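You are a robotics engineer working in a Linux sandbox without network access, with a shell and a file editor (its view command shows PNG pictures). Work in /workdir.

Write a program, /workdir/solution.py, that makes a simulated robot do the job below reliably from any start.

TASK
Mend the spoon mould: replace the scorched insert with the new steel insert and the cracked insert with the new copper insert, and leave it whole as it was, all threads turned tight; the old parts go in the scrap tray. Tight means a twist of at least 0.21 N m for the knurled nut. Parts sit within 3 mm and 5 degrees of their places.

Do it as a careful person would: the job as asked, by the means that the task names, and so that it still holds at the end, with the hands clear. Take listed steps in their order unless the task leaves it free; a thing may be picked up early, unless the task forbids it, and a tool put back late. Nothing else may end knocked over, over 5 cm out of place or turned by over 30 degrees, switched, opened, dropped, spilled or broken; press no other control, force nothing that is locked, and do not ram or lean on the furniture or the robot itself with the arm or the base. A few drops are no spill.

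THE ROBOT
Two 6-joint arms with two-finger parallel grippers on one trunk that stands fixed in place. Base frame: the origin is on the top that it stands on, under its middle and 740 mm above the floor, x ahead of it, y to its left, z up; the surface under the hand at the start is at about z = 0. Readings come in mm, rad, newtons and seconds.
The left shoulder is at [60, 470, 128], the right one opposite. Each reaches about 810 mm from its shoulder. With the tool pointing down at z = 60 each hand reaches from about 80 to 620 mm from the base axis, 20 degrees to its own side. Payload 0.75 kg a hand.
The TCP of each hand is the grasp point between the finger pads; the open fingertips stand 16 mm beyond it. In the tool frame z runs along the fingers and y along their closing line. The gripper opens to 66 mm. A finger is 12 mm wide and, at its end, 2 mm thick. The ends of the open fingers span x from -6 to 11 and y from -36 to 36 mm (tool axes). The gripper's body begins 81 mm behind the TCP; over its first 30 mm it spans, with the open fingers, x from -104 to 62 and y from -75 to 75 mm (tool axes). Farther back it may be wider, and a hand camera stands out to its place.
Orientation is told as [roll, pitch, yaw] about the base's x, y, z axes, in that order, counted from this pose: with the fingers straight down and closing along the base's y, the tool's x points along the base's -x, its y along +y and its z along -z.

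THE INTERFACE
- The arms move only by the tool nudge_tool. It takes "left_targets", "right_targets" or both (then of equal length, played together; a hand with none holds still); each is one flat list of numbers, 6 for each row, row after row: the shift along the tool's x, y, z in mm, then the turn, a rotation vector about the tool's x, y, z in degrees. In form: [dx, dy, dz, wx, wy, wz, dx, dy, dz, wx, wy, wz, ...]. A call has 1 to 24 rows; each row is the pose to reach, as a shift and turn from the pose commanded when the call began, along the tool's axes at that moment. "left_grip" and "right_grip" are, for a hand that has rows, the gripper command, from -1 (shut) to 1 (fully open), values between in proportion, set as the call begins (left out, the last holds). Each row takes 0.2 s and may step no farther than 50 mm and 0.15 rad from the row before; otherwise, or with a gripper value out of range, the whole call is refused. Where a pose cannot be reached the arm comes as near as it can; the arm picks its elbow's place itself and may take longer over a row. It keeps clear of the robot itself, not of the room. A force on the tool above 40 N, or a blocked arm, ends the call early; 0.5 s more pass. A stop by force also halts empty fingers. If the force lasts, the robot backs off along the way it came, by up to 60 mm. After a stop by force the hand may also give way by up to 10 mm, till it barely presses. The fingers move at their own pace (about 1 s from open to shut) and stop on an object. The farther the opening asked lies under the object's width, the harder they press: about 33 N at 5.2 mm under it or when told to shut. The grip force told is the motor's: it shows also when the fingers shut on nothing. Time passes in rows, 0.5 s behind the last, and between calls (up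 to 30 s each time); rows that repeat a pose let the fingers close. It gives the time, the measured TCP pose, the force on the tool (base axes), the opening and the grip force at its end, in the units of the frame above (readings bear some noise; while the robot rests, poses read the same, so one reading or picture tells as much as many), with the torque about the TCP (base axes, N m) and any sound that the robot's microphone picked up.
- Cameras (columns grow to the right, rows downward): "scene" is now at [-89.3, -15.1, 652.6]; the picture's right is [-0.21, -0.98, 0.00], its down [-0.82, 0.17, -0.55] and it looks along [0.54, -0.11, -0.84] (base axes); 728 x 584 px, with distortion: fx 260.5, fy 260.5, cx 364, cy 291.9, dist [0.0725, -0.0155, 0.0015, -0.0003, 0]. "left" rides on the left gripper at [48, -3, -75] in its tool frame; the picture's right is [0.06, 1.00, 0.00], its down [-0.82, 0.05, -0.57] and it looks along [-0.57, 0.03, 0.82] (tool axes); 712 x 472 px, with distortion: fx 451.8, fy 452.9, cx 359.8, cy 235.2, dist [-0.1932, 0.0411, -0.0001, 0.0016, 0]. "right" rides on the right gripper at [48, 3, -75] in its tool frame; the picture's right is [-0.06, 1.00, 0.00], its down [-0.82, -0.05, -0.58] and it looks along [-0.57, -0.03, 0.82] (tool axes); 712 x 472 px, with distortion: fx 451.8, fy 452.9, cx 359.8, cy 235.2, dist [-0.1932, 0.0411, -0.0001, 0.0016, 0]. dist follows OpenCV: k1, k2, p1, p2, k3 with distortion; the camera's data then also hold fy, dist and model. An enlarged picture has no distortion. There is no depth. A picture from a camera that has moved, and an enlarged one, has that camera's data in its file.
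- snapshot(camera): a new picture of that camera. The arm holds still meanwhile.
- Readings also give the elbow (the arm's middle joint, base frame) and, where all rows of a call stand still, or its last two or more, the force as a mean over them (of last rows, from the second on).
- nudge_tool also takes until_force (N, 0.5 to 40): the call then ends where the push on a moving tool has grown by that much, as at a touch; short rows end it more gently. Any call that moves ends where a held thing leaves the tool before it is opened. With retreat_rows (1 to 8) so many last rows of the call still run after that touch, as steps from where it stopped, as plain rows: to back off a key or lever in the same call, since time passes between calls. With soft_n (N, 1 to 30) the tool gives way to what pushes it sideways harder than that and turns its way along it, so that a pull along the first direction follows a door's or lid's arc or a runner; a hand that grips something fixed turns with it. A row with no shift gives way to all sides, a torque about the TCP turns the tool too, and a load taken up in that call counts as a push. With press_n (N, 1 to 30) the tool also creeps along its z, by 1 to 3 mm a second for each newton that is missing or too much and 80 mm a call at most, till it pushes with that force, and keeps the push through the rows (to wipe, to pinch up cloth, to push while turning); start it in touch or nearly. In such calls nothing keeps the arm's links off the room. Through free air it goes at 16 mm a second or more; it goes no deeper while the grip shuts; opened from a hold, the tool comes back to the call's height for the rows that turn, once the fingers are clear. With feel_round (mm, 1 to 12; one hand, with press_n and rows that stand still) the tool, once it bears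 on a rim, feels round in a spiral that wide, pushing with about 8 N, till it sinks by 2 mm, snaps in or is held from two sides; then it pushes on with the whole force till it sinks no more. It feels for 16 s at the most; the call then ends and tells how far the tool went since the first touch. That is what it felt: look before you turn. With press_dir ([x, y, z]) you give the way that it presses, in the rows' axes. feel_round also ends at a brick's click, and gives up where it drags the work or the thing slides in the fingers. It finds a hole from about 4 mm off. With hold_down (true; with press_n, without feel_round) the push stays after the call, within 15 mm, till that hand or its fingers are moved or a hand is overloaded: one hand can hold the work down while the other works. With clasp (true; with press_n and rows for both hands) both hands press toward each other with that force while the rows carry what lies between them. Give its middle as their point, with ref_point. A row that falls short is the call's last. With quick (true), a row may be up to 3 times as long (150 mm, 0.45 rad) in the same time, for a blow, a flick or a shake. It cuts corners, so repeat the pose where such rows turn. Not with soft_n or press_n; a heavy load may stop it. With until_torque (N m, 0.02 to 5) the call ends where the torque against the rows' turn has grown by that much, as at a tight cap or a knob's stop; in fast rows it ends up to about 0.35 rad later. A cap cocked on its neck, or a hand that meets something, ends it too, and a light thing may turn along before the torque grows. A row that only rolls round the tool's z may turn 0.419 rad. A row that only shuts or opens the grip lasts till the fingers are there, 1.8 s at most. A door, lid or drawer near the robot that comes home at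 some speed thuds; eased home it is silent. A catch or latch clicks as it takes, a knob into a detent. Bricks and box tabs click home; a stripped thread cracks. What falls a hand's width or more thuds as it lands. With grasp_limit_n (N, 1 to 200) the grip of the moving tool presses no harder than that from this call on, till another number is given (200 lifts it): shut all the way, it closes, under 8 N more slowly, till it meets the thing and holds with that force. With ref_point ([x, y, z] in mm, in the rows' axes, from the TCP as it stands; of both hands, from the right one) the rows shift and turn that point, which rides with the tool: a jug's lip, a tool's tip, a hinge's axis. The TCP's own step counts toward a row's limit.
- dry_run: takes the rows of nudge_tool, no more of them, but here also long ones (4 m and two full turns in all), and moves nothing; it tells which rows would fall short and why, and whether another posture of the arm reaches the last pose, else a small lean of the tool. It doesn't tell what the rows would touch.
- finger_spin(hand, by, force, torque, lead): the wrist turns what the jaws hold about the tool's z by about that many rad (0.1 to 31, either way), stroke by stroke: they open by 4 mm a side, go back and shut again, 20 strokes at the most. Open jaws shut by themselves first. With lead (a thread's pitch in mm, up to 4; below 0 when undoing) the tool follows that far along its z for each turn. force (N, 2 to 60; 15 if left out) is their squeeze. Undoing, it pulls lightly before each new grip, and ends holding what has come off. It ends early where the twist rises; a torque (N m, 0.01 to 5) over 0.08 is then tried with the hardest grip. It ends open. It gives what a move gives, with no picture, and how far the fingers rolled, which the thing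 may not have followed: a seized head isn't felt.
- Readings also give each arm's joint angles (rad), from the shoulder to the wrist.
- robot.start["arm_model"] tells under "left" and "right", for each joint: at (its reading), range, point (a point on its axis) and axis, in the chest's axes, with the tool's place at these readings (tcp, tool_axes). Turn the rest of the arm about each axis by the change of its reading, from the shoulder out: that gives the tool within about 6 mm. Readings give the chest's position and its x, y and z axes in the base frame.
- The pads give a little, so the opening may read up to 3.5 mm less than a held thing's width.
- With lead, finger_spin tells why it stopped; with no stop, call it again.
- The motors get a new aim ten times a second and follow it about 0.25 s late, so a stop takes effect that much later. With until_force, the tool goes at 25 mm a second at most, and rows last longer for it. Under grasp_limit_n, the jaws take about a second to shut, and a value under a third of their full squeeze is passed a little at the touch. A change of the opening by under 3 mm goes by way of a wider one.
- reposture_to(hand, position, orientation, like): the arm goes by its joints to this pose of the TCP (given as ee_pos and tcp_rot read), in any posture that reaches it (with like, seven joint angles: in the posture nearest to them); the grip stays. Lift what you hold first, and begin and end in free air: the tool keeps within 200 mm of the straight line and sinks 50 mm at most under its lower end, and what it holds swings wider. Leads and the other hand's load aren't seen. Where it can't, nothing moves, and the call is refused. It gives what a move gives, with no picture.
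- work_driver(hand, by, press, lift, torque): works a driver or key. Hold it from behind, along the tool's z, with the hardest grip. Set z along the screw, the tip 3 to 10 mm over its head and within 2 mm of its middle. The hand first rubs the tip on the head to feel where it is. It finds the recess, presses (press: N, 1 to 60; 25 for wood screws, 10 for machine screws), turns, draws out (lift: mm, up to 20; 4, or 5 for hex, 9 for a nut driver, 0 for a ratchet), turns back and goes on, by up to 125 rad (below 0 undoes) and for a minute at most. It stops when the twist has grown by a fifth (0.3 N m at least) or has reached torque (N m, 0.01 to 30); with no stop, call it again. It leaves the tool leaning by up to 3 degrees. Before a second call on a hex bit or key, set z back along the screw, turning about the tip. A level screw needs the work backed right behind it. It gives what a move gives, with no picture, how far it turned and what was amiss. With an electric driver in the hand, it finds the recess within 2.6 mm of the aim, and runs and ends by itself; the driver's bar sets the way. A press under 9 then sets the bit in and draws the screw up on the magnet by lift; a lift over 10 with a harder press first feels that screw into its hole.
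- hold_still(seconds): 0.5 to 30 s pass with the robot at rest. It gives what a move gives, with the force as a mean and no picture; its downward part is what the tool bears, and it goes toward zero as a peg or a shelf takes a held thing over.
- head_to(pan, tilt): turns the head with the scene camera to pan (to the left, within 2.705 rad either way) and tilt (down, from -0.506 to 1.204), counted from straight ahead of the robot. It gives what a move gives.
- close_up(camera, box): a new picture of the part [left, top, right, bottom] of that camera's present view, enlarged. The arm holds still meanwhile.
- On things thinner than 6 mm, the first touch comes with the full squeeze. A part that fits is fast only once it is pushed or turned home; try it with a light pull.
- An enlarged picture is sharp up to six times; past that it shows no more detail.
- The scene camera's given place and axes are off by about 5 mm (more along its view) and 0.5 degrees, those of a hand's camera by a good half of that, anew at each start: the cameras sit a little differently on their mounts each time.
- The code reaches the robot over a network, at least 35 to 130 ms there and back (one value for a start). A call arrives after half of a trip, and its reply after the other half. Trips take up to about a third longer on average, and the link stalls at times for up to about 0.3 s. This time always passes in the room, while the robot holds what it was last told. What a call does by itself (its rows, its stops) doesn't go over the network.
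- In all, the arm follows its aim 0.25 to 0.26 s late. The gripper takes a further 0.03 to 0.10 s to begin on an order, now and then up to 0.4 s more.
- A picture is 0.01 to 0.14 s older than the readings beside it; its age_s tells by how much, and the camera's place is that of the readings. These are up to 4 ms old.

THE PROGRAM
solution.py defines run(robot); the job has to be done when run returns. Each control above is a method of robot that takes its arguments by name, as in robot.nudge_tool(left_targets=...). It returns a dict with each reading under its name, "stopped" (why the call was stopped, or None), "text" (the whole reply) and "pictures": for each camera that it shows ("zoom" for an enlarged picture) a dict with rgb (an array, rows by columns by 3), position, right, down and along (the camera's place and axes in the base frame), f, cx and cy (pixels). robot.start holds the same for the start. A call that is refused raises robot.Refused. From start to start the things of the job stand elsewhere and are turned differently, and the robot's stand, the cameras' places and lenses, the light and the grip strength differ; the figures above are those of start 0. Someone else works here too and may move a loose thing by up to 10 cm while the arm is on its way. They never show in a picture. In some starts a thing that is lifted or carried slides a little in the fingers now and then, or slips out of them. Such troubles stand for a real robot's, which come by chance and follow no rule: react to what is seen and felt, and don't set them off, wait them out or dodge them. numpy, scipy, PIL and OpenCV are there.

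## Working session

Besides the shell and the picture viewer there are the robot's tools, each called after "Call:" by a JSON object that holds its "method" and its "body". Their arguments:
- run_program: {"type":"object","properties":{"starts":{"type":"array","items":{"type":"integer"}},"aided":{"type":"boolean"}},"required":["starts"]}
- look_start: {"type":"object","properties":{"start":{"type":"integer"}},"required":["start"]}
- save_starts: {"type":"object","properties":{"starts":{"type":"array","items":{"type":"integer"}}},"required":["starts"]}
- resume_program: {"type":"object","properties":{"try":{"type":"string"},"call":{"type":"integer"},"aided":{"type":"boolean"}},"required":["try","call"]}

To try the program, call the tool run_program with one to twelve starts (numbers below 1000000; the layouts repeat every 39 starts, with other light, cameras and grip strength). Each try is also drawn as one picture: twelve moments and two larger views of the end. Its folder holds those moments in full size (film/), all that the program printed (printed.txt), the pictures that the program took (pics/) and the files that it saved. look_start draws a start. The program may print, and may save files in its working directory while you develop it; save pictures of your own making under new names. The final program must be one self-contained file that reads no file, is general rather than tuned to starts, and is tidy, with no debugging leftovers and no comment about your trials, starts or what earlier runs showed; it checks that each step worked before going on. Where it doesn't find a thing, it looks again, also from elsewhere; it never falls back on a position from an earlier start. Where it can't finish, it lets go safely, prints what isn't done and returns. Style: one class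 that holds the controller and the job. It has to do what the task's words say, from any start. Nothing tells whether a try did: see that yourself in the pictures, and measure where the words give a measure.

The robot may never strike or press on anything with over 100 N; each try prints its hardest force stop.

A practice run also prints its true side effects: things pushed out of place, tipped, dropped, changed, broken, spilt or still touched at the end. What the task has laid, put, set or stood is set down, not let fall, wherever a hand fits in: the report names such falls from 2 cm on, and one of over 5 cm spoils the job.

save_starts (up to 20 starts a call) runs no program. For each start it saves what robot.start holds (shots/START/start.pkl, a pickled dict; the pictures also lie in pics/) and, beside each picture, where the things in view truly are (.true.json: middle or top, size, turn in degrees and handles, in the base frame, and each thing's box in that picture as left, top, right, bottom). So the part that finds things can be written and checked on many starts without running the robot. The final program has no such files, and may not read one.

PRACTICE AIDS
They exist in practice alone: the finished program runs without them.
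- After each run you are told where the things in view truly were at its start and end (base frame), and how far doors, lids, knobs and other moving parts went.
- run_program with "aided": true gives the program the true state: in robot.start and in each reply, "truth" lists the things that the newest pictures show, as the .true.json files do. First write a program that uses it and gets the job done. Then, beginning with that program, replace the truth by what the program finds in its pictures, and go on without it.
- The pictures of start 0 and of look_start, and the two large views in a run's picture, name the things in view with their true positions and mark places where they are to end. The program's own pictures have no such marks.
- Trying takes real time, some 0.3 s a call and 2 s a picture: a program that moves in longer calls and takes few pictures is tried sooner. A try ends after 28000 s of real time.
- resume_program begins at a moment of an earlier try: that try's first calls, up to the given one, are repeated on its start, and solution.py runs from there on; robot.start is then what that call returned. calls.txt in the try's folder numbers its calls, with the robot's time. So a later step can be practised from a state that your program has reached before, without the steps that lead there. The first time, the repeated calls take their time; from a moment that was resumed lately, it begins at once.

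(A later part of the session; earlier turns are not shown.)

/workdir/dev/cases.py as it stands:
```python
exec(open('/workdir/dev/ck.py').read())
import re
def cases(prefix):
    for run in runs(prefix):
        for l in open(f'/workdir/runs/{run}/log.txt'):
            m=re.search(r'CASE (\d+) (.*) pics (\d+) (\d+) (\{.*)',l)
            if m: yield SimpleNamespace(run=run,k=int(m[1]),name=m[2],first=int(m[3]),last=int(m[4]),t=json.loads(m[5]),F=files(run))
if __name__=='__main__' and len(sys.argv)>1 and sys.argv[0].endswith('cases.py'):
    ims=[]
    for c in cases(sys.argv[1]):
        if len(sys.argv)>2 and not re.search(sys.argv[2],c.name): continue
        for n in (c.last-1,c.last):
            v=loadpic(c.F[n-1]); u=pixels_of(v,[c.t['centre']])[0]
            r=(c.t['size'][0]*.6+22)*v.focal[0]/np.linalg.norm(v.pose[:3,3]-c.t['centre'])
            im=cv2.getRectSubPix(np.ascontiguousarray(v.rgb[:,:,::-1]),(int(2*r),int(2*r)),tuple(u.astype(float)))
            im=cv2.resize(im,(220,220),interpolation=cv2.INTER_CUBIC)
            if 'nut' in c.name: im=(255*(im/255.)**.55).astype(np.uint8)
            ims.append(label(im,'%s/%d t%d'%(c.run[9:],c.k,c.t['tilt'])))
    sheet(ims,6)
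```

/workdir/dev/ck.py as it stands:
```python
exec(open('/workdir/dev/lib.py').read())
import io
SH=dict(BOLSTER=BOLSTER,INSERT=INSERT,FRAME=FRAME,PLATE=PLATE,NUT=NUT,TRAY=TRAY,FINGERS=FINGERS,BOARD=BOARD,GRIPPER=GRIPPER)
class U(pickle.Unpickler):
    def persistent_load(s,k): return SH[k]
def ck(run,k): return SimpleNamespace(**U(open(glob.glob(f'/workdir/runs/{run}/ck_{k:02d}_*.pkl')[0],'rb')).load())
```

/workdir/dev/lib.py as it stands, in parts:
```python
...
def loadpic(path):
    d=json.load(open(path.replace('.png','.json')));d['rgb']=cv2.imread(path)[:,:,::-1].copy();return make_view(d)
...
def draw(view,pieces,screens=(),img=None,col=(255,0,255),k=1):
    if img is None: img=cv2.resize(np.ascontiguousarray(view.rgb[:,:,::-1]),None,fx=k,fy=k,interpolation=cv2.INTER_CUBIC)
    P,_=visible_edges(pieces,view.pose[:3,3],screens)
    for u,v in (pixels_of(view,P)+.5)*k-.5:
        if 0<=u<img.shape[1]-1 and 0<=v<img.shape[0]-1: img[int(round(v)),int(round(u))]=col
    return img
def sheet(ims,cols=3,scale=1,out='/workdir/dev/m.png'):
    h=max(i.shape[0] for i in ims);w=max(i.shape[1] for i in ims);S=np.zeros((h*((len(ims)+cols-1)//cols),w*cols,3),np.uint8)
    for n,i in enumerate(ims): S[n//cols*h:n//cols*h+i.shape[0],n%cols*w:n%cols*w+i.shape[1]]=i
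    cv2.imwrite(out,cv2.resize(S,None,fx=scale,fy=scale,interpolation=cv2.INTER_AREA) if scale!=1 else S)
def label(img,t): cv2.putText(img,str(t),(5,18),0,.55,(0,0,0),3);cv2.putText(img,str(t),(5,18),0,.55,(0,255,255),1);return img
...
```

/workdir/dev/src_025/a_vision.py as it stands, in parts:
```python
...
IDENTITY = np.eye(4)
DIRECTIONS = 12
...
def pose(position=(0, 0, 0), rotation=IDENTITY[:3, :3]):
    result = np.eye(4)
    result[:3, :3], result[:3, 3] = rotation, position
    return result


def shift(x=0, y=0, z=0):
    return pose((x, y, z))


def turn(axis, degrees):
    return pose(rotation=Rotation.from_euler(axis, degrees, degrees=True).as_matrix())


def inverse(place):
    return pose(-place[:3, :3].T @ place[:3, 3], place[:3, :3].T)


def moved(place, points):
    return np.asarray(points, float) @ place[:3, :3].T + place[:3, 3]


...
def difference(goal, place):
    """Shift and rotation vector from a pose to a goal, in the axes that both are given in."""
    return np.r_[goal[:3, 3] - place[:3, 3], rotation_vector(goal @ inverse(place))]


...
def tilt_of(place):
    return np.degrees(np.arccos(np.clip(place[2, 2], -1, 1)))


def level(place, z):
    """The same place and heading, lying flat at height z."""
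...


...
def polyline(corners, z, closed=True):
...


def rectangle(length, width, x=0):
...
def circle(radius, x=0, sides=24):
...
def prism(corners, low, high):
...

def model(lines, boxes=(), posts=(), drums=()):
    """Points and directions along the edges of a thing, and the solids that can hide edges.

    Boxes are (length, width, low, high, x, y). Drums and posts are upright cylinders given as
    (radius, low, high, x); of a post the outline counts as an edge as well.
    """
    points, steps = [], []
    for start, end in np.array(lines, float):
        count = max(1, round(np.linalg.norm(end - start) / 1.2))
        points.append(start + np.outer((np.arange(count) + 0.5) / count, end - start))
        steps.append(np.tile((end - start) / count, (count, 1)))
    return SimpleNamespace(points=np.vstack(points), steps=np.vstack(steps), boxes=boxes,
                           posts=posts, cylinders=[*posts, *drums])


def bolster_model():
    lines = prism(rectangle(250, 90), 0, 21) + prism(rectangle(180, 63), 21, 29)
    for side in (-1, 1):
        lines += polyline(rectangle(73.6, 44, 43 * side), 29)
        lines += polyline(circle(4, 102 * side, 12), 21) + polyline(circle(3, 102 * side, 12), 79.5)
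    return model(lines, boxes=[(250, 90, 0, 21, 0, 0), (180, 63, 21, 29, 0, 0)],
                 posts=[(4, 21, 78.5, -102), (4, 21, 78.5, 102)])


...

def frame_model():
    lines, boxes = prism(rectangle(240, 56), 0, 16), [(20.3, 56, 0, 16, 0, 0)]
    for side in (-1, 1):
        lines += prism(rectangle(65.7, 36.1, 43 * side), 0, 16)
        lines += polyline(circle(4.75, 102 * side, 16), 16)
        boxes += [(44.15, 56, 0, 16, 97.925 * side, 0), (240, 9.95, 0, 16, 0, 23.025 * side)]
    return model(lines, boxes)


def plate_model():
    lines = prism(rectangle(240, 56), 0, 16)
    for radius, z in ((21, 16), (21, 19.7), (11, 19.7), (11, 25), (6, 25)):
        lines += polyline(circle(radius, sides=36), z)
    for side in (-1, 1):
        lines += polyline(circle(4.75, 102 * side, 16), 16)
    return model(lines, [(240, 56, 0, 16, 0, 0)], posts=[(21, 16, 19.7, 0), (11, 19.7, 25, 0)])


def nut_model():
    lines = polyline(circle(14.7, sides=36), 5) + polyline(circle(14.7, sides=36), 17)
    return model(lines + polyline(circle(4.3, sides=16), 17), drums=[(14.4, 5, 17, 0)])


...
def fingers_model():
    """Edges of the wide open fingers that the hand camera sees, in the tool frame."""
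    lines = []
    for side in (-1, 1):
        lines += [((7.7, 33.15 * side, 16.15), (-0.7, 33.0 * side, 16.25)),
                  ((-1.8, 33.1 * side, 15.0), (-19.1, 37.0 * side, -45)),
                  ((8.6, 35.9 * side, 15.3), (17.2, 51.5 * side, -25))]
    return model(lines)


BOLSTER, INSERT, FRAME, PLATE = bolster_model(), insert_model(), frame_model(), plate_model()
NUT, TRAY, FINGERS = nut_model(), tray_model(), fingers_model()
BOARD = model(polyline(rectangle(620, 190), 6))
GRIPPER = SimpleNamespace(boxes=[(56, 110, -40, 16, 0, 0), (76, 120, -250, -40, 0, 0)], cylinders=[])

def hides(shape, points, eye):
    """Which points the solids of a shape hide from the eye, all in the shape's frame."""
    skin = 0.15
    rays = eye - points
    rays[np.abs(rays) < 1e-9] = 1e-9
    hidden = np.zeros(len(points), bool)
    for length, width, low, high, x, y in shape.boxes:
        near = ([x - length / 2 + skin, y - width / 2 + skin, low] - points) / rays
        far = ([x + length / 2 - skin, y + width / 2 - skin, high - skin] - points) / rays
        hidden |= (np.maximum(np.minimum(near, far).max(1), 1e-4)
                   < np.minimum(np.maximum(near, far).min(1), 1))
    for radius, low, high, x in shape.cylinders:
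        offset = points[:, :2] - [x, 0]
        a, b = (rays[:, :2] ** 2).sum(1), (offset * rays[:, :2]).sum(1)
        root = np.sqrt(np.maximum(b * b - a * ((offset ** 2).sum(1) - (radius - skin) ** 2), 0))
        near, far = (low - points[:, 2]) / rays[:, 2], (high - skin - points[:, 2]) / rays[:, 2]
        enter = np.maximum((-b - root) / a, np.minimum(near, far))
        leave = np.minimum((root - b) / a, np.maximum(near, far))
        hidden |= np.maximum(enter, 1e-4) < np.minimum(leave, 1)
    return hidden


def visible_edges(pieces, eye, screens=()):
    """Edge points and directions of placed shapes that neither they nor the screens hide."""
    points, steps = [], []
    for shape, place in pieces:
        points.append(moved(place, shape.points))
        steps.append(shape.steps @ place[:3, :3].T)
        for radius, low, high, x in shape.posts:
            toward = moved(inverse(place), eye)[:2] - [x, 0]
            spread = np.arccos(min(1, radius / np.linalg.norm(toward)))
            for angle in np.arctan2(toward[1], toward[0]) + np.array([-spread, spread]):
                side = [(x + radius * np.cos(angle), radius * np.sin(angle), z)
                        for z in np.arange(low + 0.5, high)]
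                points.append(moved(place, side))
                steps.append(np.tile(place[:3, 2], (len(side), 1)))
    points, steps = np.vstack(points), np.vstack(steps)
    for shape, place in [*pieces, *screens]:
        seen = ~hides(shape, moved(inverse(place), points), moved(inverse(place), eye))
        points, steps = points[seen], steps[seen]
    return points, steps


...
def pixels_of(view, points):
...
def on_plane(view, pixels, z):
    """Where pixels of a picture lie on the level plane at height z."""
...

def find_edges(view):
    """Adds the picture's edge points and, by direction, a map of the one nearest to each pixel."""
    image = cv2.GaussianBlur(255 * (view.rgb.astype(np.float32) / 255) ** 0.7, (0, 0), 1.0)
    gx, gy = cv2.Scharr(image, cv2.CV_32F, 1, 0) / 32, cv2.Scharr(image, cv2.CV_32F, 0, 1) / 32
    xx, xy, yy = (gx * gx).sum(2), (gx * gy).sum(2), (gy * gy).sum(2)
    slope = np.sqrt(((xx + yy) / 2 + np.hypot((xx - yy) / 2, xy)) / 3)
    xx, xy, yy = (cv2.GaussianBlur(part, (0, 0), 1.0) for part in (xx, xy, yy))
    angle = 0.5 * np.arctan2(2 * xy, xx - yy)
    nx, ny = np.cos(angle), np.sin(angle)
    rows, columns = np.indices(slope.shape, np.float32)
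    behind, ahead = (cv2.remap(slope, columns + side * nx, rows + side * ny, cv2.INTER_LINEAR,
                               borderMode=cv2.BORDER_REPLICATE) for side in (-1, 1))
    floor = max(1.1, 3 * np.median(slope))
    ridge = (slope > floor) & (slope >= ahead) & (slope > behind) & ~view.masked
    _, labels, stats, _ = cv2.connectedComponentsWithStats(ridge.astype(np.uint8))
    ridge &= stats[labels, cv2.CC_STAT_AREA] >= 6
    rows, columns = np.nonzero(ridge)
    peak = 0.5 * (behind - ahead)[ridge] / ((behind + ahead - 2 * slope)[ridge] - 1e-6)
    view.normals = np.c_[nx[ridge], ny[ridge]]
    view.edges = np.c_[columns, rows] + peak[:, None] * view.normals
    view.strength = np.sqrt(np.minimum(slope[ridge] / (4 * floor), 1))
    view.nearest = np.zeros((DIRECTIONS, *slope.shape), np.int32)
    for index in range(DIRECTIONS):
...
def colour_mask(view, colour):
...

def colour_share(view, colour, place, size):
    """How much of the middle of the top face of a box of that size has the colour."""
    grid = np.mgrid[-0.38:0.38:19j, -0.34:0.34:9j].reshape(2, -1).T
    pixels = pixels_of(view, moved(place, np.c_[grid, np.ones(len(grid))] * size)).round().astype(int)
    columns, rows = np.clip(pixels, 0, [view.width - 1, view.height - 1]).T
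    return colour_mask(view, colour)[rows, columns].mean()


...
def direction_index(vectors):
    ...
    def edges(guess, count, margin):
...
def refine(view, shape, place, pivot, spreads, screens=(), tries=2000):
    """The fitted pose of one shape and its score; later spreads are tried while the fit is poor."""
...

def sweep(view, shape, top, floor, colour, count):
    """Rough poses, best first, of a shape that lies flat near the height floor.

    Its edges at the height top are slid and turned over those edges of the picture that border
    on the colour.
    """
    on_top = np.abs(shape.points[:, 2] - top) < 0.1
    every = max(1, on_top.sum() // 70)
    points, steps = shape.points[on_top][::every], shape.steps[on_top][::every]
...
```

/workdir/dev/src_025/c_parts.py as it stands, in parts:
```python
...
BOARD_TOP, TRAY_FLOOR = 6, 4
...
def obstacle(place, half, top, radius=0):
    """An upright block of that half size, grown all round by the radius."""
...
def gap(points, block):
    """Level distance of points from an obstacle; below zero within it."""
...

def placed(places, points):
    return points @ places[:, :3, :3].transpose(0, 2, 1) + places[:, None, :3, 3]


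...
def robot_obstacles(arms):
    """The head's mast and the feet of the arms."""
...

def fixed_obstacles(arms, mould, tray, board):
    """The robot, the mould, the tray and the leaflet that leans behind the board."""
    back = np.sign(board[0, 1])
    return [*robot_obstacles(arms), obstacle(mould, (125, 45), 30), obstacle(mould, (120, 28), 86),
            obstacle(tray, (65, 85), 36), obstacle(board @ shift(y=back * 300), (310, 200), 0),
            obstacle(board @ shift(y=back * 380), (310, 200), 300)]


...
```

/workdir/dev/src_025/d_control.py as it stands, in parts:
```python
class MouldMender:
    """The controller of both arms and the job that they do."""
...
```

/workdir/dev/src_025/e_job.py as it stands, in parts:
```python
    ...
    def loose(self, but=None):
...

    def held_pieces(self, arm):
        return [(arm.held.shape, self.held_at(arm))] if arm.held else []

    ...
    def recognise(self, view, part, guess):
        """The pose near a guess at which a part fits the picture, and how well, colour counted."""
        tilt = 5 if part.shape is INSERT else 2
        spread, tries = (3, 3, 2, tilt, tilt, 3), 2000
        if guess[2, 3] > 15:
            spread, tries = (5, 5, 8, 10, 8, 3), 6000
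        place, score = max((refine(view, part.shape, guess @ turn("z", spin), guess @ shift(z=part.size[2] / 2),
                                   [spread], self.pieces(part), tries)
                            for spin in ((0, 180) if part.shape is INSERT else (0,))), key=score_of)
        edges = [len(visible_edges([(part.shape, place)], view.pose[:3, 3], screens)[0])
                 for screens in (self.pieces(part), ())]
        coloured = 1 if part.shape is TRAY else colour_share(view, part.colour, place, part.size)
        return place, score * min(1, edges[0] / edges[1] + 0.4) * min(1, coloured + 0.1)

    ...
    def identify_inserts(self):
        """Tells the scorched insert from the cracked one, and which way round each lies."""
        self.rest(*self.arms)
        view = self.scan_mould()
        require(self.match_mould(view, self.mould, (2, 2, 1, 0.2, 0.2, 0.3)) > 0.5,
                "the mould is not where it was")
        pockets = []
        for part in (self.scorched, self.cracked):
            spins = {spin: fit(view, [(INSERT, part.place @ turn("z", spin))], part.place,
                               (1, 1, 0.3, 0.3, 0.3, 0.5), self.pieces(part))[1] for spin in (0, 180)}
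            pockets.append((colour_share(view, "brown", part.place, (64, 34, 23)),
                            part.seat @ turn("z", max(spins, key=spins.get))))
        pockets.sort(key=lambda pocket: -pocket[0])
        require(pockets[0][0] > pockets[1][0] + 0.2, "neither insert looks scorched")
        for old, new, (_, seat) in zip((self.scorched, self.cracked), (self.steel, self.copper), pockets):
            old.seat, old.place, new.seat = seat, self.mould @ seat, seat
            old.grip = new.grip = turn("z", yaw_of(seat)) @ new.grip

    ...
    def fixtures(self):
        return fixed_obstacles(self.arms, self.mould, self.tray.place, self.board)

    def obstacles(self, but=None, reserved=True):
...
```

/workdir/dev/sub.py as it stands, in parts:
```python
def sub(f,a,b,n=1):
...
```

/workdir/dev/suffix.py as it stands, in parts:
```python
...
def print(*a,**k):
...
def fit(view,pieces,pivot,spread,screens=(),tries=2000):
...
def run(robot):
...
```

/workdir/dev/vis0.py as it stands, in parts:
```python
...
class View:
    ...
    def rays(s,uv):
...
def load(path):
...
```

View /workdir/dev/m.png

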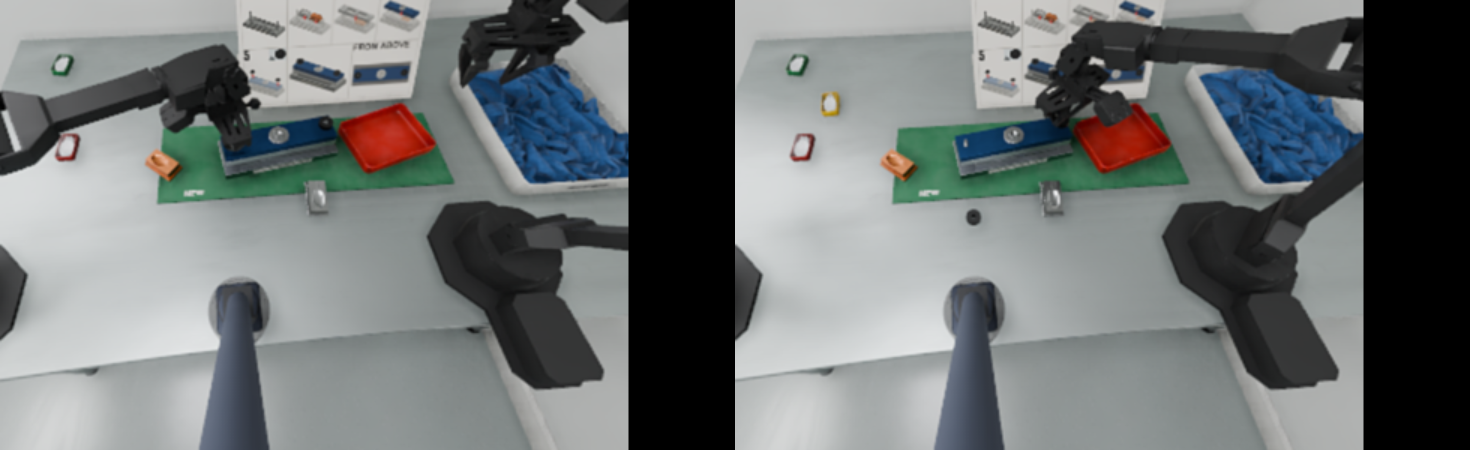

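```bash
cd /workdir; cat dev/sub.py; cat > dev/p1.py <<'E'
exec(open('/workdir/dev/sub.py').read())
sub(A,'''def model(lines, boxes=(), posts=(), drums=()):
    """Points and directions along the edges of a thing, and the solids that can hide edges.

    Boxes are (length, width, low, high, x, y). Drums and posts are upright cylinders given as
    (radius, low, high, x); of a post the outline counts as an edge as well.
    """''','''def model(lines, boxes=(), posts=()):
    """Points and directions along the edges of a thing, and the solids that it is made of.

    Boxes are (length, width, low, high, x, y). Posts are upright cylinders, given as
    (radius, low, high, x), whose outline counts as an edge.
    """''')
sub(A,'''    return SimpleNamespace(points=np.vstack(points), steps=np.vstack(steps), boxes=boxes,
                           posts=posts, cylinders=[*posts, *drums])''','''    return SimpleNamespace(points=np.vstack(points), steps=np.vstack(steps), boxes=boxes, posts=posts)''')
sub(A,'''        lines += prism(rectangle(65.7, 36.1, 43 * side), 0, 16)
        lines += polyline(circle(4.75, 102 * side, 16), 16)
''','''        lines += prism(rectangle(65.7, 36.1, 43 * side), 0, 16)
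''')
sub(A,'''def frame_model():
    lines, boxes = prism(rectangle(240, 56), 0, 16), [(20.3, 56, 0, 16, 0, 0)]
''','''def bar_lines():
    """What the frame and the plate have in common: a bar with a hole for each stud."""
    holes = [polyline(circle(4.75, x, 16), z) for x in (-102, 102) for z in (0, 16)]
    return sum(holes, prism(rectangle(240, 56), 0, 16))


def frame_model():
    lines, boxes = bar_lines(), [(20.3, 56, 0, 16, 0, 0)]
''')
sub(A,'''    lines = prism(rectangle(240, 56), 0, 16)
    for radius, z in''','''    lines = bar_lines()
    for radius, z in''')
sub(A,'''    for side in (-1, 1):
        lines += polyline(circle(4.75, 102 * side, 16), 16)
    return model(lines, [(240''','''    return model(lines, [(240''')
sub(A,'''    lines = polyline(circle(14.7, sides=36), 5) + polyline(circle(14.7, sides=36), 17)
    return model(lines + polyline(circle(4.3, sides=16), 17), drums=[(14.4, 5, 17, 0)])''','''    lines = []
    for radius, z in ((4.3, 0), (9, 0), (9, 5), (14.7, 5), (14.7, 17), (4.3, 17)):
        lines += polyline(circle(radius, sides=36 if radius > 5 else 16), z)
    return model(lines, posts=[(9, 0, 5, 0), (14.7, 5, 17, 0)])''')
sub(A,"(76, 120, -250, -40, 0, 0)], cylinders=[])","(76, 120, -250, -40, 0, 0)], posts=[])")
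sub(A,"    for radius, low, high, x in shape.cylinders:","    for radius, low, high, x in shape.posts:")
sub(A,'''        near = ([x - length / 2 + skin, y - width / 2 + skin, low] - points) / rays''','''        near = ([x - length / 2 + skin, y - width / 2 + skin, low + skin] - points) / rays''')
sub(A,'''near, far = (low - points[:, 2]) / rays[:, 2], (high - skin''','''near, far = (low + skin - points[:, 2]) / rays[:, 2], (high - skin''')
sub(A,'''def find_edges(view):
    """Adds the picture's edge points and, by direction, a map of the one nearest to each pixel."""''','''def find_edges(view, known=False):
    """Adds the picture's edge points and, by direction, a map of the one nearest to each pixel.

    Edges at the pixels that are marked as known are left out.
    """''')
sub(A,"(slope > behind) & ~view.masked\n","(slope > behind) & ~(view.masked | known)\n")
sub(A,'''def colour_share(view, colour, place, size):
    """How much of the middle of the top face of a box of that size has the colour."""
    grid = np.mgrid[-0.38:0.38:19j, -0.34:0.34:9j].reshape(2, -1).T
    pixels = pixels_of(view, moved(place, np.c_[grid, np.ones(len(grid))] * size)).round().astype(int)
    columns, rows = np.clip(pixels, 0, [view.width - 1, view.height - 1]).T
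    return colour_mask(view, colour)[rows, columns].mean()
''','''def pixel_index(view, points):
    """Rows and columns of the pixels at which points are seen."""
    pixels = np.clip(pixels_of(view, points), 0, [view.width - 1, view.height - 1])
    return tuple(pixels.round().astype(int).T[::-1])


def colour_share(view, colour, shape, place):
    """How much of the middle of a placed shape has the colour."""
    low, high = shape.points.min(0), shape.points.max(0)
    grid = low + (high - low) * np.mgrid[0.12:0.88:19j, 0.12:0.88:9j, 0.5:0.95:3j].reshape(3, -1).T
    grid = grid[hides(shape, grid, moved(inverse(place), view.pose[:3, 3]))]
    return colour_mask(view, colour)[pixel_index(view, moved(place, grid))].mean()
''')
s=open(A).read()
s=s[:s.index("def sweep(view")]+'''def without(view, things):
    """A copy of the view that lacks the edges of these things, each a list of placed shapes."""
    known = np.zeros(view.masked.shape, np.uint8)
    for pieces in things:
        motion, score = fit(view, pieces, pieces[0][1], (2, 2, 1, 0.5, 0.5, 1), tries=400)
        if score > 0.4:
            pieces = [(shape, motion @ place) for shape, place in pieces]
            known[pixel_index(view, visible_edges(pieces, view.pose[:3, 3])[0])] = 1
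    return find_edges(SimpleNamespace(**vars(view)), cv2.dilate(known, np.ones((5, 5), np.uint8)) > 0)


# ---------------------------------------------------------------- searching pictures

def edge_plane(view, z, colour, cell, border):
    """The picture's edges that border on a colour, laid onto the level plane at height z.

    For each direction there is a map of how close the plane's cells are to such an edge.
    """
    near = cv2.dilate(colour_mask(view, colour).astype(np.uint8), np.ones((7, 7), np.uint8))
    chosen = near[tuple(np.clip(view.edges.astype(int), 0, None).T[::-1])] > 0
    spots = on_plane(view, view.edges, z)
    along = on_plane(view, view.edges + view.normals[:, ::-1] * [1, -1], z) - spots
    chosen &= (spots > [-100, -620]).all(1) & (spots < [620, 520]).all(1)
    if not chosen.any():
        return None
    spots, directions = spots[chosen], direction_index(along[chosen])
    origin = spots.min(0) - border
    cells = np.round((spots - origin) / cell).astype(int)
    maps = []
    for index in range(DIRECTIONS):
        seeds = np.ones(cells.max(0) + int(border / cell), np.uint8)
        seeds[tuple(cells[(directions - index + 1) % DIRECTIONS <= 2].T)] = 0
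        maps.append(np.exp(-np.minimum(cv2.distanceTransform(seeds, cv2.DIST_L2, 3), 9) ** 2 / 3))
    return SimpleNamespace(spots=spots, origin=origin, cell=cell, maps=maps)


def slide(plane, points, steps, corner, extent):
    """How many points of an outline lie on edges, for each place of it within a rectangle."""
    starts = np.round((points[:, :2] + corner - plane.origin) / plane.cell).astype(int)
    total = np.zeros((extent / plane.cell).astype(int) + 1, np.float32)
    for (i, j), index in zip(starts, direction_index(steps)):
        total += plane.maps[index][i:i + total.shape[0], j:j + total.shape[1]]
    return total


def peak_of(scores):
    return np.array(np.unravel_index(np.argmax(scores), scores.shape))


def sweep(view, shape, top, floor, colour, count):
    """Rough poses, best first, of a shape that lies flat near the height floor.

    Its edges at the height top are slid and turned over the picture.
    """
    on_top = np.abs(shape.points[:, 2] - top) < 0.1
    every = max(1, on_top.sum() // 70)
    points, steps = shape.points[on_top][::every], shape.steps[on_top][::every]
    radius = np.linalg.norm(points[:, :2], axis=1).max()
    cell = max(1.5, radius / 50)
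    plane = edge_plane(view, floor + top, colour, cell, radius + 4 * cell)
    if plane is None:
        return []
    corner, best, best_yaw = plane.spots.min(0), 0, 0
    for yaw in np.arange(0, 360 if shape is INSERT else 180, np.degrees(2 * cell / radius)):
        rotation = turn("z", yaw)
        total = slide(plane, moved(rotation, points), moved(rotation, steps), corner,
                      np.ptp(plane.spots, axis=0))
        best, best_yaw = np.maximum(best, total), np.where(total > best, yaw, best_yaw)
    found = []
    while len(found) < count and best.max() > 0.3 * len(points):
        i, j = peak = peak_of(best)
        found.append(shift(*(corner + peak * cell), floor) @ turn("z", best_yaw[i, j]))
        cv2.circle(best, (int(j), int(i)), int(20 / cell), 0, -1)
    return found


def sweep_tumbled(view, shape, stances, colour, count):
    """Rough poses, best first, of a shape that lies in one of the stances, with any heading.

    Only their direction from the camera is found, not their distance.
    """
    eye, height, tile = view.pose[:3, 3], 35, 120
    middle = (shape.points.min(0) + shape.points.max(0)) / 2
    radius = np.linalg.norm(shape.points - middle, axis=1).max()
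    cell = np.clip(radius / 18, 1.5, 3.5)
    plane = edge_plane(view, height, colour, cell, 2 * radius + 2 * tile)
    if plane is None:
        return []
    coarse = SimpleNamespace(**{**vars(shape), "points": shape.points[::3], "steps": 3 * shape.steps[::3]})
    turns = [turn("z", yaw) @ stance @ shift(*-middle) for stance in stances
             for yaw in np.arange(0, 360, np.degrees(2.5 * cell / radius))]
    corners, crowds = np.unique(plane.spots // tile * tile, axis=0, return_counts=True)
    found = []
    for corner in corners[np.argsort(-crowds)[:min(12, (crowds > 30).sum())]]:
        centre = np.r_[corner + tile / 2, height]
        slant = (centre - eye) / (centre - eye)[2]
        for place in turns:
            points, steps = visible_edges([(coarse, place)], eye - centre)
            points = points - points[:, 2:] * (points + centre - eye) / (points + centre - eye)[:, 2:]
            steps = steps - steps[:, 2:] * slant
            keep = np.diff(np.r_[0, np.cumsum(np.linalg.norm(steps, axis=1))] // (radius / 6)) > 0
            total = slide(plane, points[keep], steps[keep], corner, np.full(2, tile))
            found.append((shift(*(corner + peak_of(total) * cell), height) @ place,
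                          total.max() - 0.45 * keep.sum()))
    chosen = []
    for place, _ in sorted(found, key=score_of, reverse=True)[:40 * count]:
        if all(np.linalg.norm(difference(place, other) / [20, 20, 20, 0.5, 0.5, 0.5]) > 1 for other in chosen):
            chosen.append(place)
    return chosen[:count]
'''
open(A,'w').write(s)
E
python dev/p1.py
```

```text
def sub(f,a,b,n=1):
    s=open(f).read(); assert s.count(a)>=1,(f,a); assert n==0 or s.count(a)==n,(f,a,s.count(a)); open(f,'w').write(s.replace(a,b))
A,B,C,D,E=['/workdir/src/'+x for x in('a_vision.py','b_arm.py','c_parts.py','d_control.py','e_job.py')]
S='/workdir/dev/suffix.py'
```

```bash
cd /workdir; cat > dev/p2.py <<'E'
exec(open('/workdir/dev/sub.py').read())
sub(C,'''def placed(places, points):''','''def solids_of(shape, place):
    """The blocks that a shape is made of, taking it to stand level."""
    return ([obstacle(place @ shift(x, y), (length / 2, width / 2), place[2, 3] + high)
             for length, width, _, high, x, y in shape.boxes]
            + [obstacle(place @ shift(x), (0, 0), place[2, 3] + high, radius)
               for radius, _, high, x in shape.posts])


def air(points, blocks):
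    """How far points are beside or above the obstacles; below zero within one."""
    return np.min([np.maximum(gap(points, block), points[..., 2] - block.top) for block in blocks], axis=0)


def stances_of(part):
    """Ways in which a dropped part can lie, apart from its heading."""
    pitches = [0] if part.shape is NUT else [0, 12] if part.long else range(0, 90, 20)
    last_roll = 181 if part.shape in (NUT, FRAME) else 360
    return [turn("y", pitch) @ turn("x", roll) for pitch in pitches
            for roll in np.arange(0, last_roll, 20 / np.cos(np.radians(pitch)))]


def brought_to_rest(shape, place, eye, blocks):
    """The poses, on the line of sight through a pose, at which the shape lies on something."""
    ray = (eye - place[:3, 3]) / (eye - place[:3, 3])[2]
    places = np.array([shift(*ray * rise) @ place for rise in range(80, -50, -2)])
    points = np.vstack([shape.points[::3] * [scale, scale, 1] for scale in (1, 0.6, 0.25)])
    sunk = (air(placed(places, points), blocks) < -2).mean(1)
    first, last = np.argmax(sunk > 0), np.flatnonzero(sunk < 0.02).max(initial=0)
    return places[[first, last] if last > first + 5 else [(first + last) // 2]]


def placed(places, points):''')
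sub(C,"last_roll = 181 if part.shape in (NUT, FRAME) else 360","last_roll = 181 if part.shape is NUT or part.shape is FRAME else 360")
sub(C,'''def fixed_obstacles(arms, mould, tray, board):
    """The robot, the mould, the tray and the leaflet that leans behind the board."""
    back = np.sign(board[0, 1])
    return [*robot_obstacles(arms), obstacle(mould, (125, 45), 30), obstacle(mould, (120, 28), 86),
            obstacle(tray, (65, 85), 36), obstacle(board @ shift(y=back * 300), (310, 200), 0),
            obstacle(board @ shift(y=back * 380), (310, 200), 300)]''','''def leaflet_obstacles(board):
    """The leaflet that leans behind the board, and the ground in front of it."""
    back = np.sign(board[0, 1])
    return [obstacle(board @ shift(y=back * 300), (310, 200), 0),
            obstacle(board @ shift(y=back * 380), (310, 200), 300)]''')
sub(E,'''        return fixed_obstacles(self.arms, self.mould, self.tray.place, self.board)
''','''        return [*robot_obstacles(self.arms), *leaflet_obstacles(self.board),
                obstacle(self.mould, (125, 45), 30), obstacle(self.mould, (120, 28), 86),
                obstacle(self.tray.place, (65, 85), 36)]

    def solids(self, but):
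        """The table and all that stands on it, in closer outline."""
        return [*robot_obstacles(self.arms), *leaflet_obstacles(self.board), obstacle(IDENTITY, (900, 900), 0),
                obstacle(self.board, (310, 95), BOARD_TOP),
                *(block for pieces in self.things(but) for piece in pieces for block in solids_of(*piece))]
''')
sub(E,'''    def held_pieces(self, arm):''','''    def things(self, but):
        """The shapes of the mould and of each thing that is known to lie about."""
        return [self.pieces(but), *([(part.shape, part.place)] for part in (self.tray, *self.loose(but))
                                    if part is not but and part.place is not None and not part.lost)]

    def held_pieces(self, arm):''')
sub(E,'''colour_share(view, "brown", part.place, (64, 34, 23))''','''colour_share(view, "brown", INSERT, part.place)''')
sub(E,'''colour_share(view, part.colour, place, part.size)''','''colour_share(view, part.colour, part.shape, place)''')
E
python dev/p2.py
cat > dev/t15.py <<'E'
exec(open('/workdir/dev/ck.py').read())
exec(open('/workdir/dev/cases.py').read().split("if __name__")[0].split('\n',1)[1])
exec(''.join(open(f).read() for f in sorted(glob.glob('/workdir/src/[de]_*.py'))))
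cv2.setNumThreads(1)
def state(c):
    s=MouldMender.__new__(MouldMender); s.__dict__.update(vars(ck(c.run,c.k)))
    part=[p for p in s.parts if p.name==c.name][0]
    return s,part
def headview(s,c,n):
    v=loadpic(c.F[n-1]); v.pose=s.head_fix@v.pose; return find_edges(v)
def verdict(c,part,place):
    mid=moved(place,(0,0,part.size[2]/2+4*(part.shape is PLATE))); t=tilt_of(place); dt=abs(t-c.t['tilt'])
    if part.shape is FRAME: dt=min(dt,abs(180-t-c.t['tilt']))
    d=mid-c.t['centre']
    return ('OK ' if np.linalg.norm(d)<16 and dt<9 else 'bad')+' d%s t%3.0f'%(d.round().astype(int),t)
if __name__=='__main__' and sys.argv[0].endswith('t15.py'):
  for n,c in enumerate(cases(sys.argv[1])):
    if n%int(sys.argv[3])!=int(sys.argv[2]) or c.t['tilt']<3: continue
    s,part=state(c); t0=time.time(); v=headview(s,c,c.first+1); b=without(v,s.things(part))
    G=sweep_tumbled(b,part.shape,stances_of(part),part.colour,14); t1=time.time()
    solids=s.solids(part); R=[]
    for i,g in enumerate(G):
        for g in brought_to_rest(part.shape,g,v.pose[:3,3],solids):
            sp=(4,4,4,10,5,3) if part.long else (3,3,3,9,9,9)
            pl,sc=max((refine(v,part.shape,g@turn('z',a),g@shift(z=part.size[2]/2),[sp],s.pieces(part),3000) for a in ((0,180) if part.shape is INSERT else (0,))),key=score_of)
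            R.append((i,pl,sc))
    pickle.dump(R,open(f'/tmp/hyp_{c.run}_{c.k}.pkl','wb'))
    R.sort(key=lambda r:-r[2])
    print(c.run[4:],c.k,c.name[:7],c.t['tilt'],'%.0f+%.0fs'%(t1-t0,time.time()-t1),*['| #%d %.2f %s'%(i,sc,verdict(c,part,pl)) for i,pl,sc in R[:2]],'| firstOK',next((k for k,r in enumerate(R) if verdict(c,part,r[1])[:2]=='OK'),None),flush=True)
E
export OMP_NUM_THREADS=1 OPENBLAS_NUM_THREADS=1; (timeout 560 python dev/t15.py 026 0 2 > /tmp/a0 2>&1 &  timeout 560 python dev/t15.py 026 1 2 > /tmp/a1 2>&1; wait); cat /tmp/a0 /tmp/a1
```

```text
start0 30 left nu 168 3+1s | #0 0.84 OK  d[-6 -2 -1] t168 | #5 0.84 OK  d[-6 -2 -2] t169 | firstOK 0
start2 30 left nu 180 3+1s | #9 0.87 OK  d[  4 -11   1] t179 | #3 0.87 OK  d[  5 -10  -2] t180 | firstOK 0
start5 30 left nu 47 2+1s | #3 0.84 OK  d[-3 -1 -1] t 47 | #4 0.84 OK  d[-2 -1 -2] t 47 | firstOK 0
start9 30 left nu 47 3+2s | #0 0.77 OK  d[ 8  2 -2] t 47 | #6 0.69 OK  d[ 0  1 10] t 48 | firstOK 0
start13 30 left nu 180 3+2s | #9 0.86 OK  d[12  5  2] t178 | #11 0.86 OK  d[12  5  2] t178 | firstOK 0
start15 30 left nu 180 3+1s | #10 0.91 OK  d[-8  6  3] t179 | #9 0.91 OK  d[-8  6  3] t179 | firstOK 0
start0 31 right n 90 3+1s | #0 0.84 OK  d[-5 -2 -2] t 90 | #11 0.71 bad d[ -29 -140   -3] t115 | firstOK 0
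start2 31 right n 90 3+1s | #0 0.77 OK  d[  5 -11  -2] t 91 | #7 0.63 bad d[82 30 24] t 60 | firstOK 0
start5 31 right n 180 3+1s | #6 0.89 OK  d[-3 -1 -1] t180 | #4 0.89 OK  d[-3 -1 -1] t180 | firstOK 0
start9 31 right n 180 3+1s | #0 0.81 OK  d[11  0 -4] t179 | #1 0.81 OK  d[11  0 -4] t179 | firstOK 0
start13 31 right n 90 4+1s | #5 0.77 bad d[ 144 -210    1] t 63 | #1 0.72 bad d[ 147 -210    3] t117 | firstOK None
start15 31 right n 180 3+2s | #13 0.85 OK  d[-8  5  1] t179 | #12 0.85 OK  d[-8  5  1] t179 | firstOK 0
```

```bash
cd /workdir; export OMP_NUM_THREADS=1 OPENBLAS_NUM_THREADS=1; (timeout 570 python dev/t15.py 027 0 2 > /tmp/a0 2>&1 &  timeout 570 python dev/t15.py 027 1 2 > /tmp/a1 2>&1; wait); cat /tmp/a0 /tmp/a1 | sort -V
```

```text
start1 30 scorche 18 8+6s | #0 0.84 OK  d[ 1  1 -1] t 18 | #6 0.82 OK  d[-1  1  2] t 17 | firstOK 0
start1 31 cracked 12 15+6s | #13 0.81 bad d[-47  34  15] t120 | #12 0.78 bad d[170  75  20] t 46 | firstOK 3
start1 32 steel i 11 15+5s | #0 0.86 OK  d[ 1  1 -1] t 10 | #2 0.86 OK  d[1 1 0] t 10 | firstOK 0
start1 33 copper  180 4+5s | #12 0.89 OK  d[ 0  1 -1] t180 | #11 0.81 bad d[0 2 5] t151 | firstOK 0
start1 34 retaine 176 14+6s | #0 0.83 OK  d[-1  1  1] t  5 | #4 0.83 OK  d[-1  1  0] t  5 | firstOK 0
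start3 30 scorche 105 12+6s | #4 0.80 OK  d[ 2  6 -2] t103 | #2 0.80 OK  d[ 2  6 -2] t103 | firstOK 0
start3 31 cracked 105 16+5s | #5 0.83 bad d[209 -50  48] t135 | #7 0.80 bad d[210  83  46] t 47 | firstOK None
start3 32 steel i 5 15+5s | #1 0.84 OK  d[ 2  7 -1] t  6 | #2 0.84 OK  d[2 8 1] t  5 | firstOK 0
start3 33 copper  34 8+5s | #2 0.78 OK  d[2 8 1] t 36 | #3 0.78 OK  d[2 8 1] t 36 | firstOK 0
start3 34 retaine 13 14+6s | #1 0.91 OK  d[ 4  6 -3] t 12 | #2 0.91 OK  d[2 7 0] t167 | firstOK 0
start3 35 sprue p 8 8+5s | #5 0.95 bad d[  3   6 -12] t173 | #6 0.92 bad d[ 0  7 -7] t172 | firstOK 2
start4 30 scorche 7 4+5s | #1 0.83 OK  d[-9 -9  4] t  7 | #2 0.82 OK  d[-10  -9   5] t  6 | firstOK 0
start4 31 cracked 21 16+5s | #6 0.83 bad d[-29 150  33] t121 | #10 0.83 bad d[-32 120  32] t121 | firstOK None
start4 32 steel i 180 14+5s | #7 0.83 bad d[ -63 -191   25] t120 | #8 0.83 bad d[ -69 -228   26] t120 | firstOK None
start4 33 copper  6 9+5s | #0 0.86 OK  d[-8 -9  1] t  5 | #3 0.75 OK  d[-12  -8   7] t  5 | firstOK 0
start4 34 retaine 57 14+6s | #0 0.89 OK  d[-8 -9  1] t 57 | #1 0.89 OK  d[-8 -9  1] t123 | firstOK 0
start4 35 sprue p 162 8+5s | #0 0.96 OK  d[-7 -9  0] t159 | #1 0.95 OK  d[-7 -9  0] t159 | firstOK 0
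start7 30 scorche 105 9+6s | #3 0.79 bad d[ 4 10  5] t 55 | #1 0.78 OK  d[ 7  5 -2] t106 | firstOK 1
start7 31 steel i 23 15+5s | #1 0.80 bad d[140 121  21] t 51 | #0 0.80 bad d[148 123  12] t 51 | firstOK 4
start7 32 copper  6 10+5s | #1 0.75 OK  d[ 6  5 -2] t  6 | #5 0.71 bad d[ 79 -60   0] t124 | firstOK 0
start7 33 retaine 5 13+6s | #1 0.85 OK  d[ 12   3 -10] t175 | #3 0.85 OK  d[ 11   3 -10] t  5 | firstOK 0
start7 35 sprue p 18 6+5s | #1 0.87 bad d[ 14   3 -17] t162 | #0 0.87 bad d[ 12   3 -11] t 18 | firstOK 12
start10 30 scorche 121 5+5s | #9 0.79 OK  d[ 1 10 -6] t121 | #2 0.78 OK  d[-1 12 -4] t121 | firstOK 0
start10 31 cracked 116 15+6s | #13 0.76 bad d[-43 154   2] t121 | #1 0.74 bad d[-43 152  15] t124 | firstOK None
start10 32 steel i 19 14+5s | #13 0.84 bad d[ -1  13 -12] t164 | #0 0.80 OK  d[-3 13 -2] t 20 | firstOK 1
start10 33 retaine 53 14+7s | #1 0.90 OK  d[-3 12 -1] t 53 | #4 0.90 OK  d[-4 12  0] t127 | firstOK 0
start10 34 sprue p 6 17+6s | #8 0.91 bad d[-5 13 -9] t174 | #3 0.86 OK  d[-4 13 -1] t  6 | firstOK 1
start18 30 scorche 110 7+5s | #7 0.84 OK  d[-2  0 -4] t110 | #0 0.81 OK  d[ 1 -1 -7] t110 | firstOK 0
start18 31 cracked 22 15+5s | #5 0.78 bad d[-42 183  13] t 62 | #8 0.78 bad d[-43 183  14] t 62 | firstOK None
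start18 32 steel i 6 15+5s | #1 0.81 OK  d[-7  2  1] t  6 | #0 0.77 OK  d[-10   2   6] t  7 | firstOK 0
start18 33 copper  6 9+5s | #11 0.84 OK  d[-4  1 -1] t  5 | #13 0.83 OK  d[-2  1 -4] t  4 | firstOK 0
start18 34 retaine 11 14+6s | #0 0.89 OK  d[-4  0 -4] t 13 | #1 0.89 OK  d[-5  0 -2] t167 | firstOK 0
```

```bash
cd /workdir; cat > dev/t16.py <<'E'
exec(open('/workdir/dev/t15.py').read().split("if __name__=='__main__' and sys.argv[0].endswith('t15.py')")[0])
ims=[]
for c in cases('027'):
    if (c.run[9:],c.k) not in (('3',31),('4',31),('4',32),('18',31)): continue
    s,part=state(c); v=headview(s,c,c.first+1); b=without(v,s.things(part))
    R=pickle.load(open(f'/tmp/hyp_{c.run}_{c.k}.pkl','rb')); R.sort(key=lambda r:-r[2])
    img=np.ascontiguousarray(v.rgb[:,:,::-1])//2+40
    near=cv2.dilate(colour_mask(v,part.colour).astype(np.uint8),np.ones((7,7),np.uint8))
    for u,w in b.edges.astype(int):
        img[w,u]=(0,255,255) if near[w,u] else (120,120,0)
    for i,pl,sc in R[:6]: draw(v,[(part.shape,pl)],img=img)
    ims.append(label(img,c.run+str(c.k)))
sheet(ims,2)
E
python dev/t16.py
```

```text
(no output)
```

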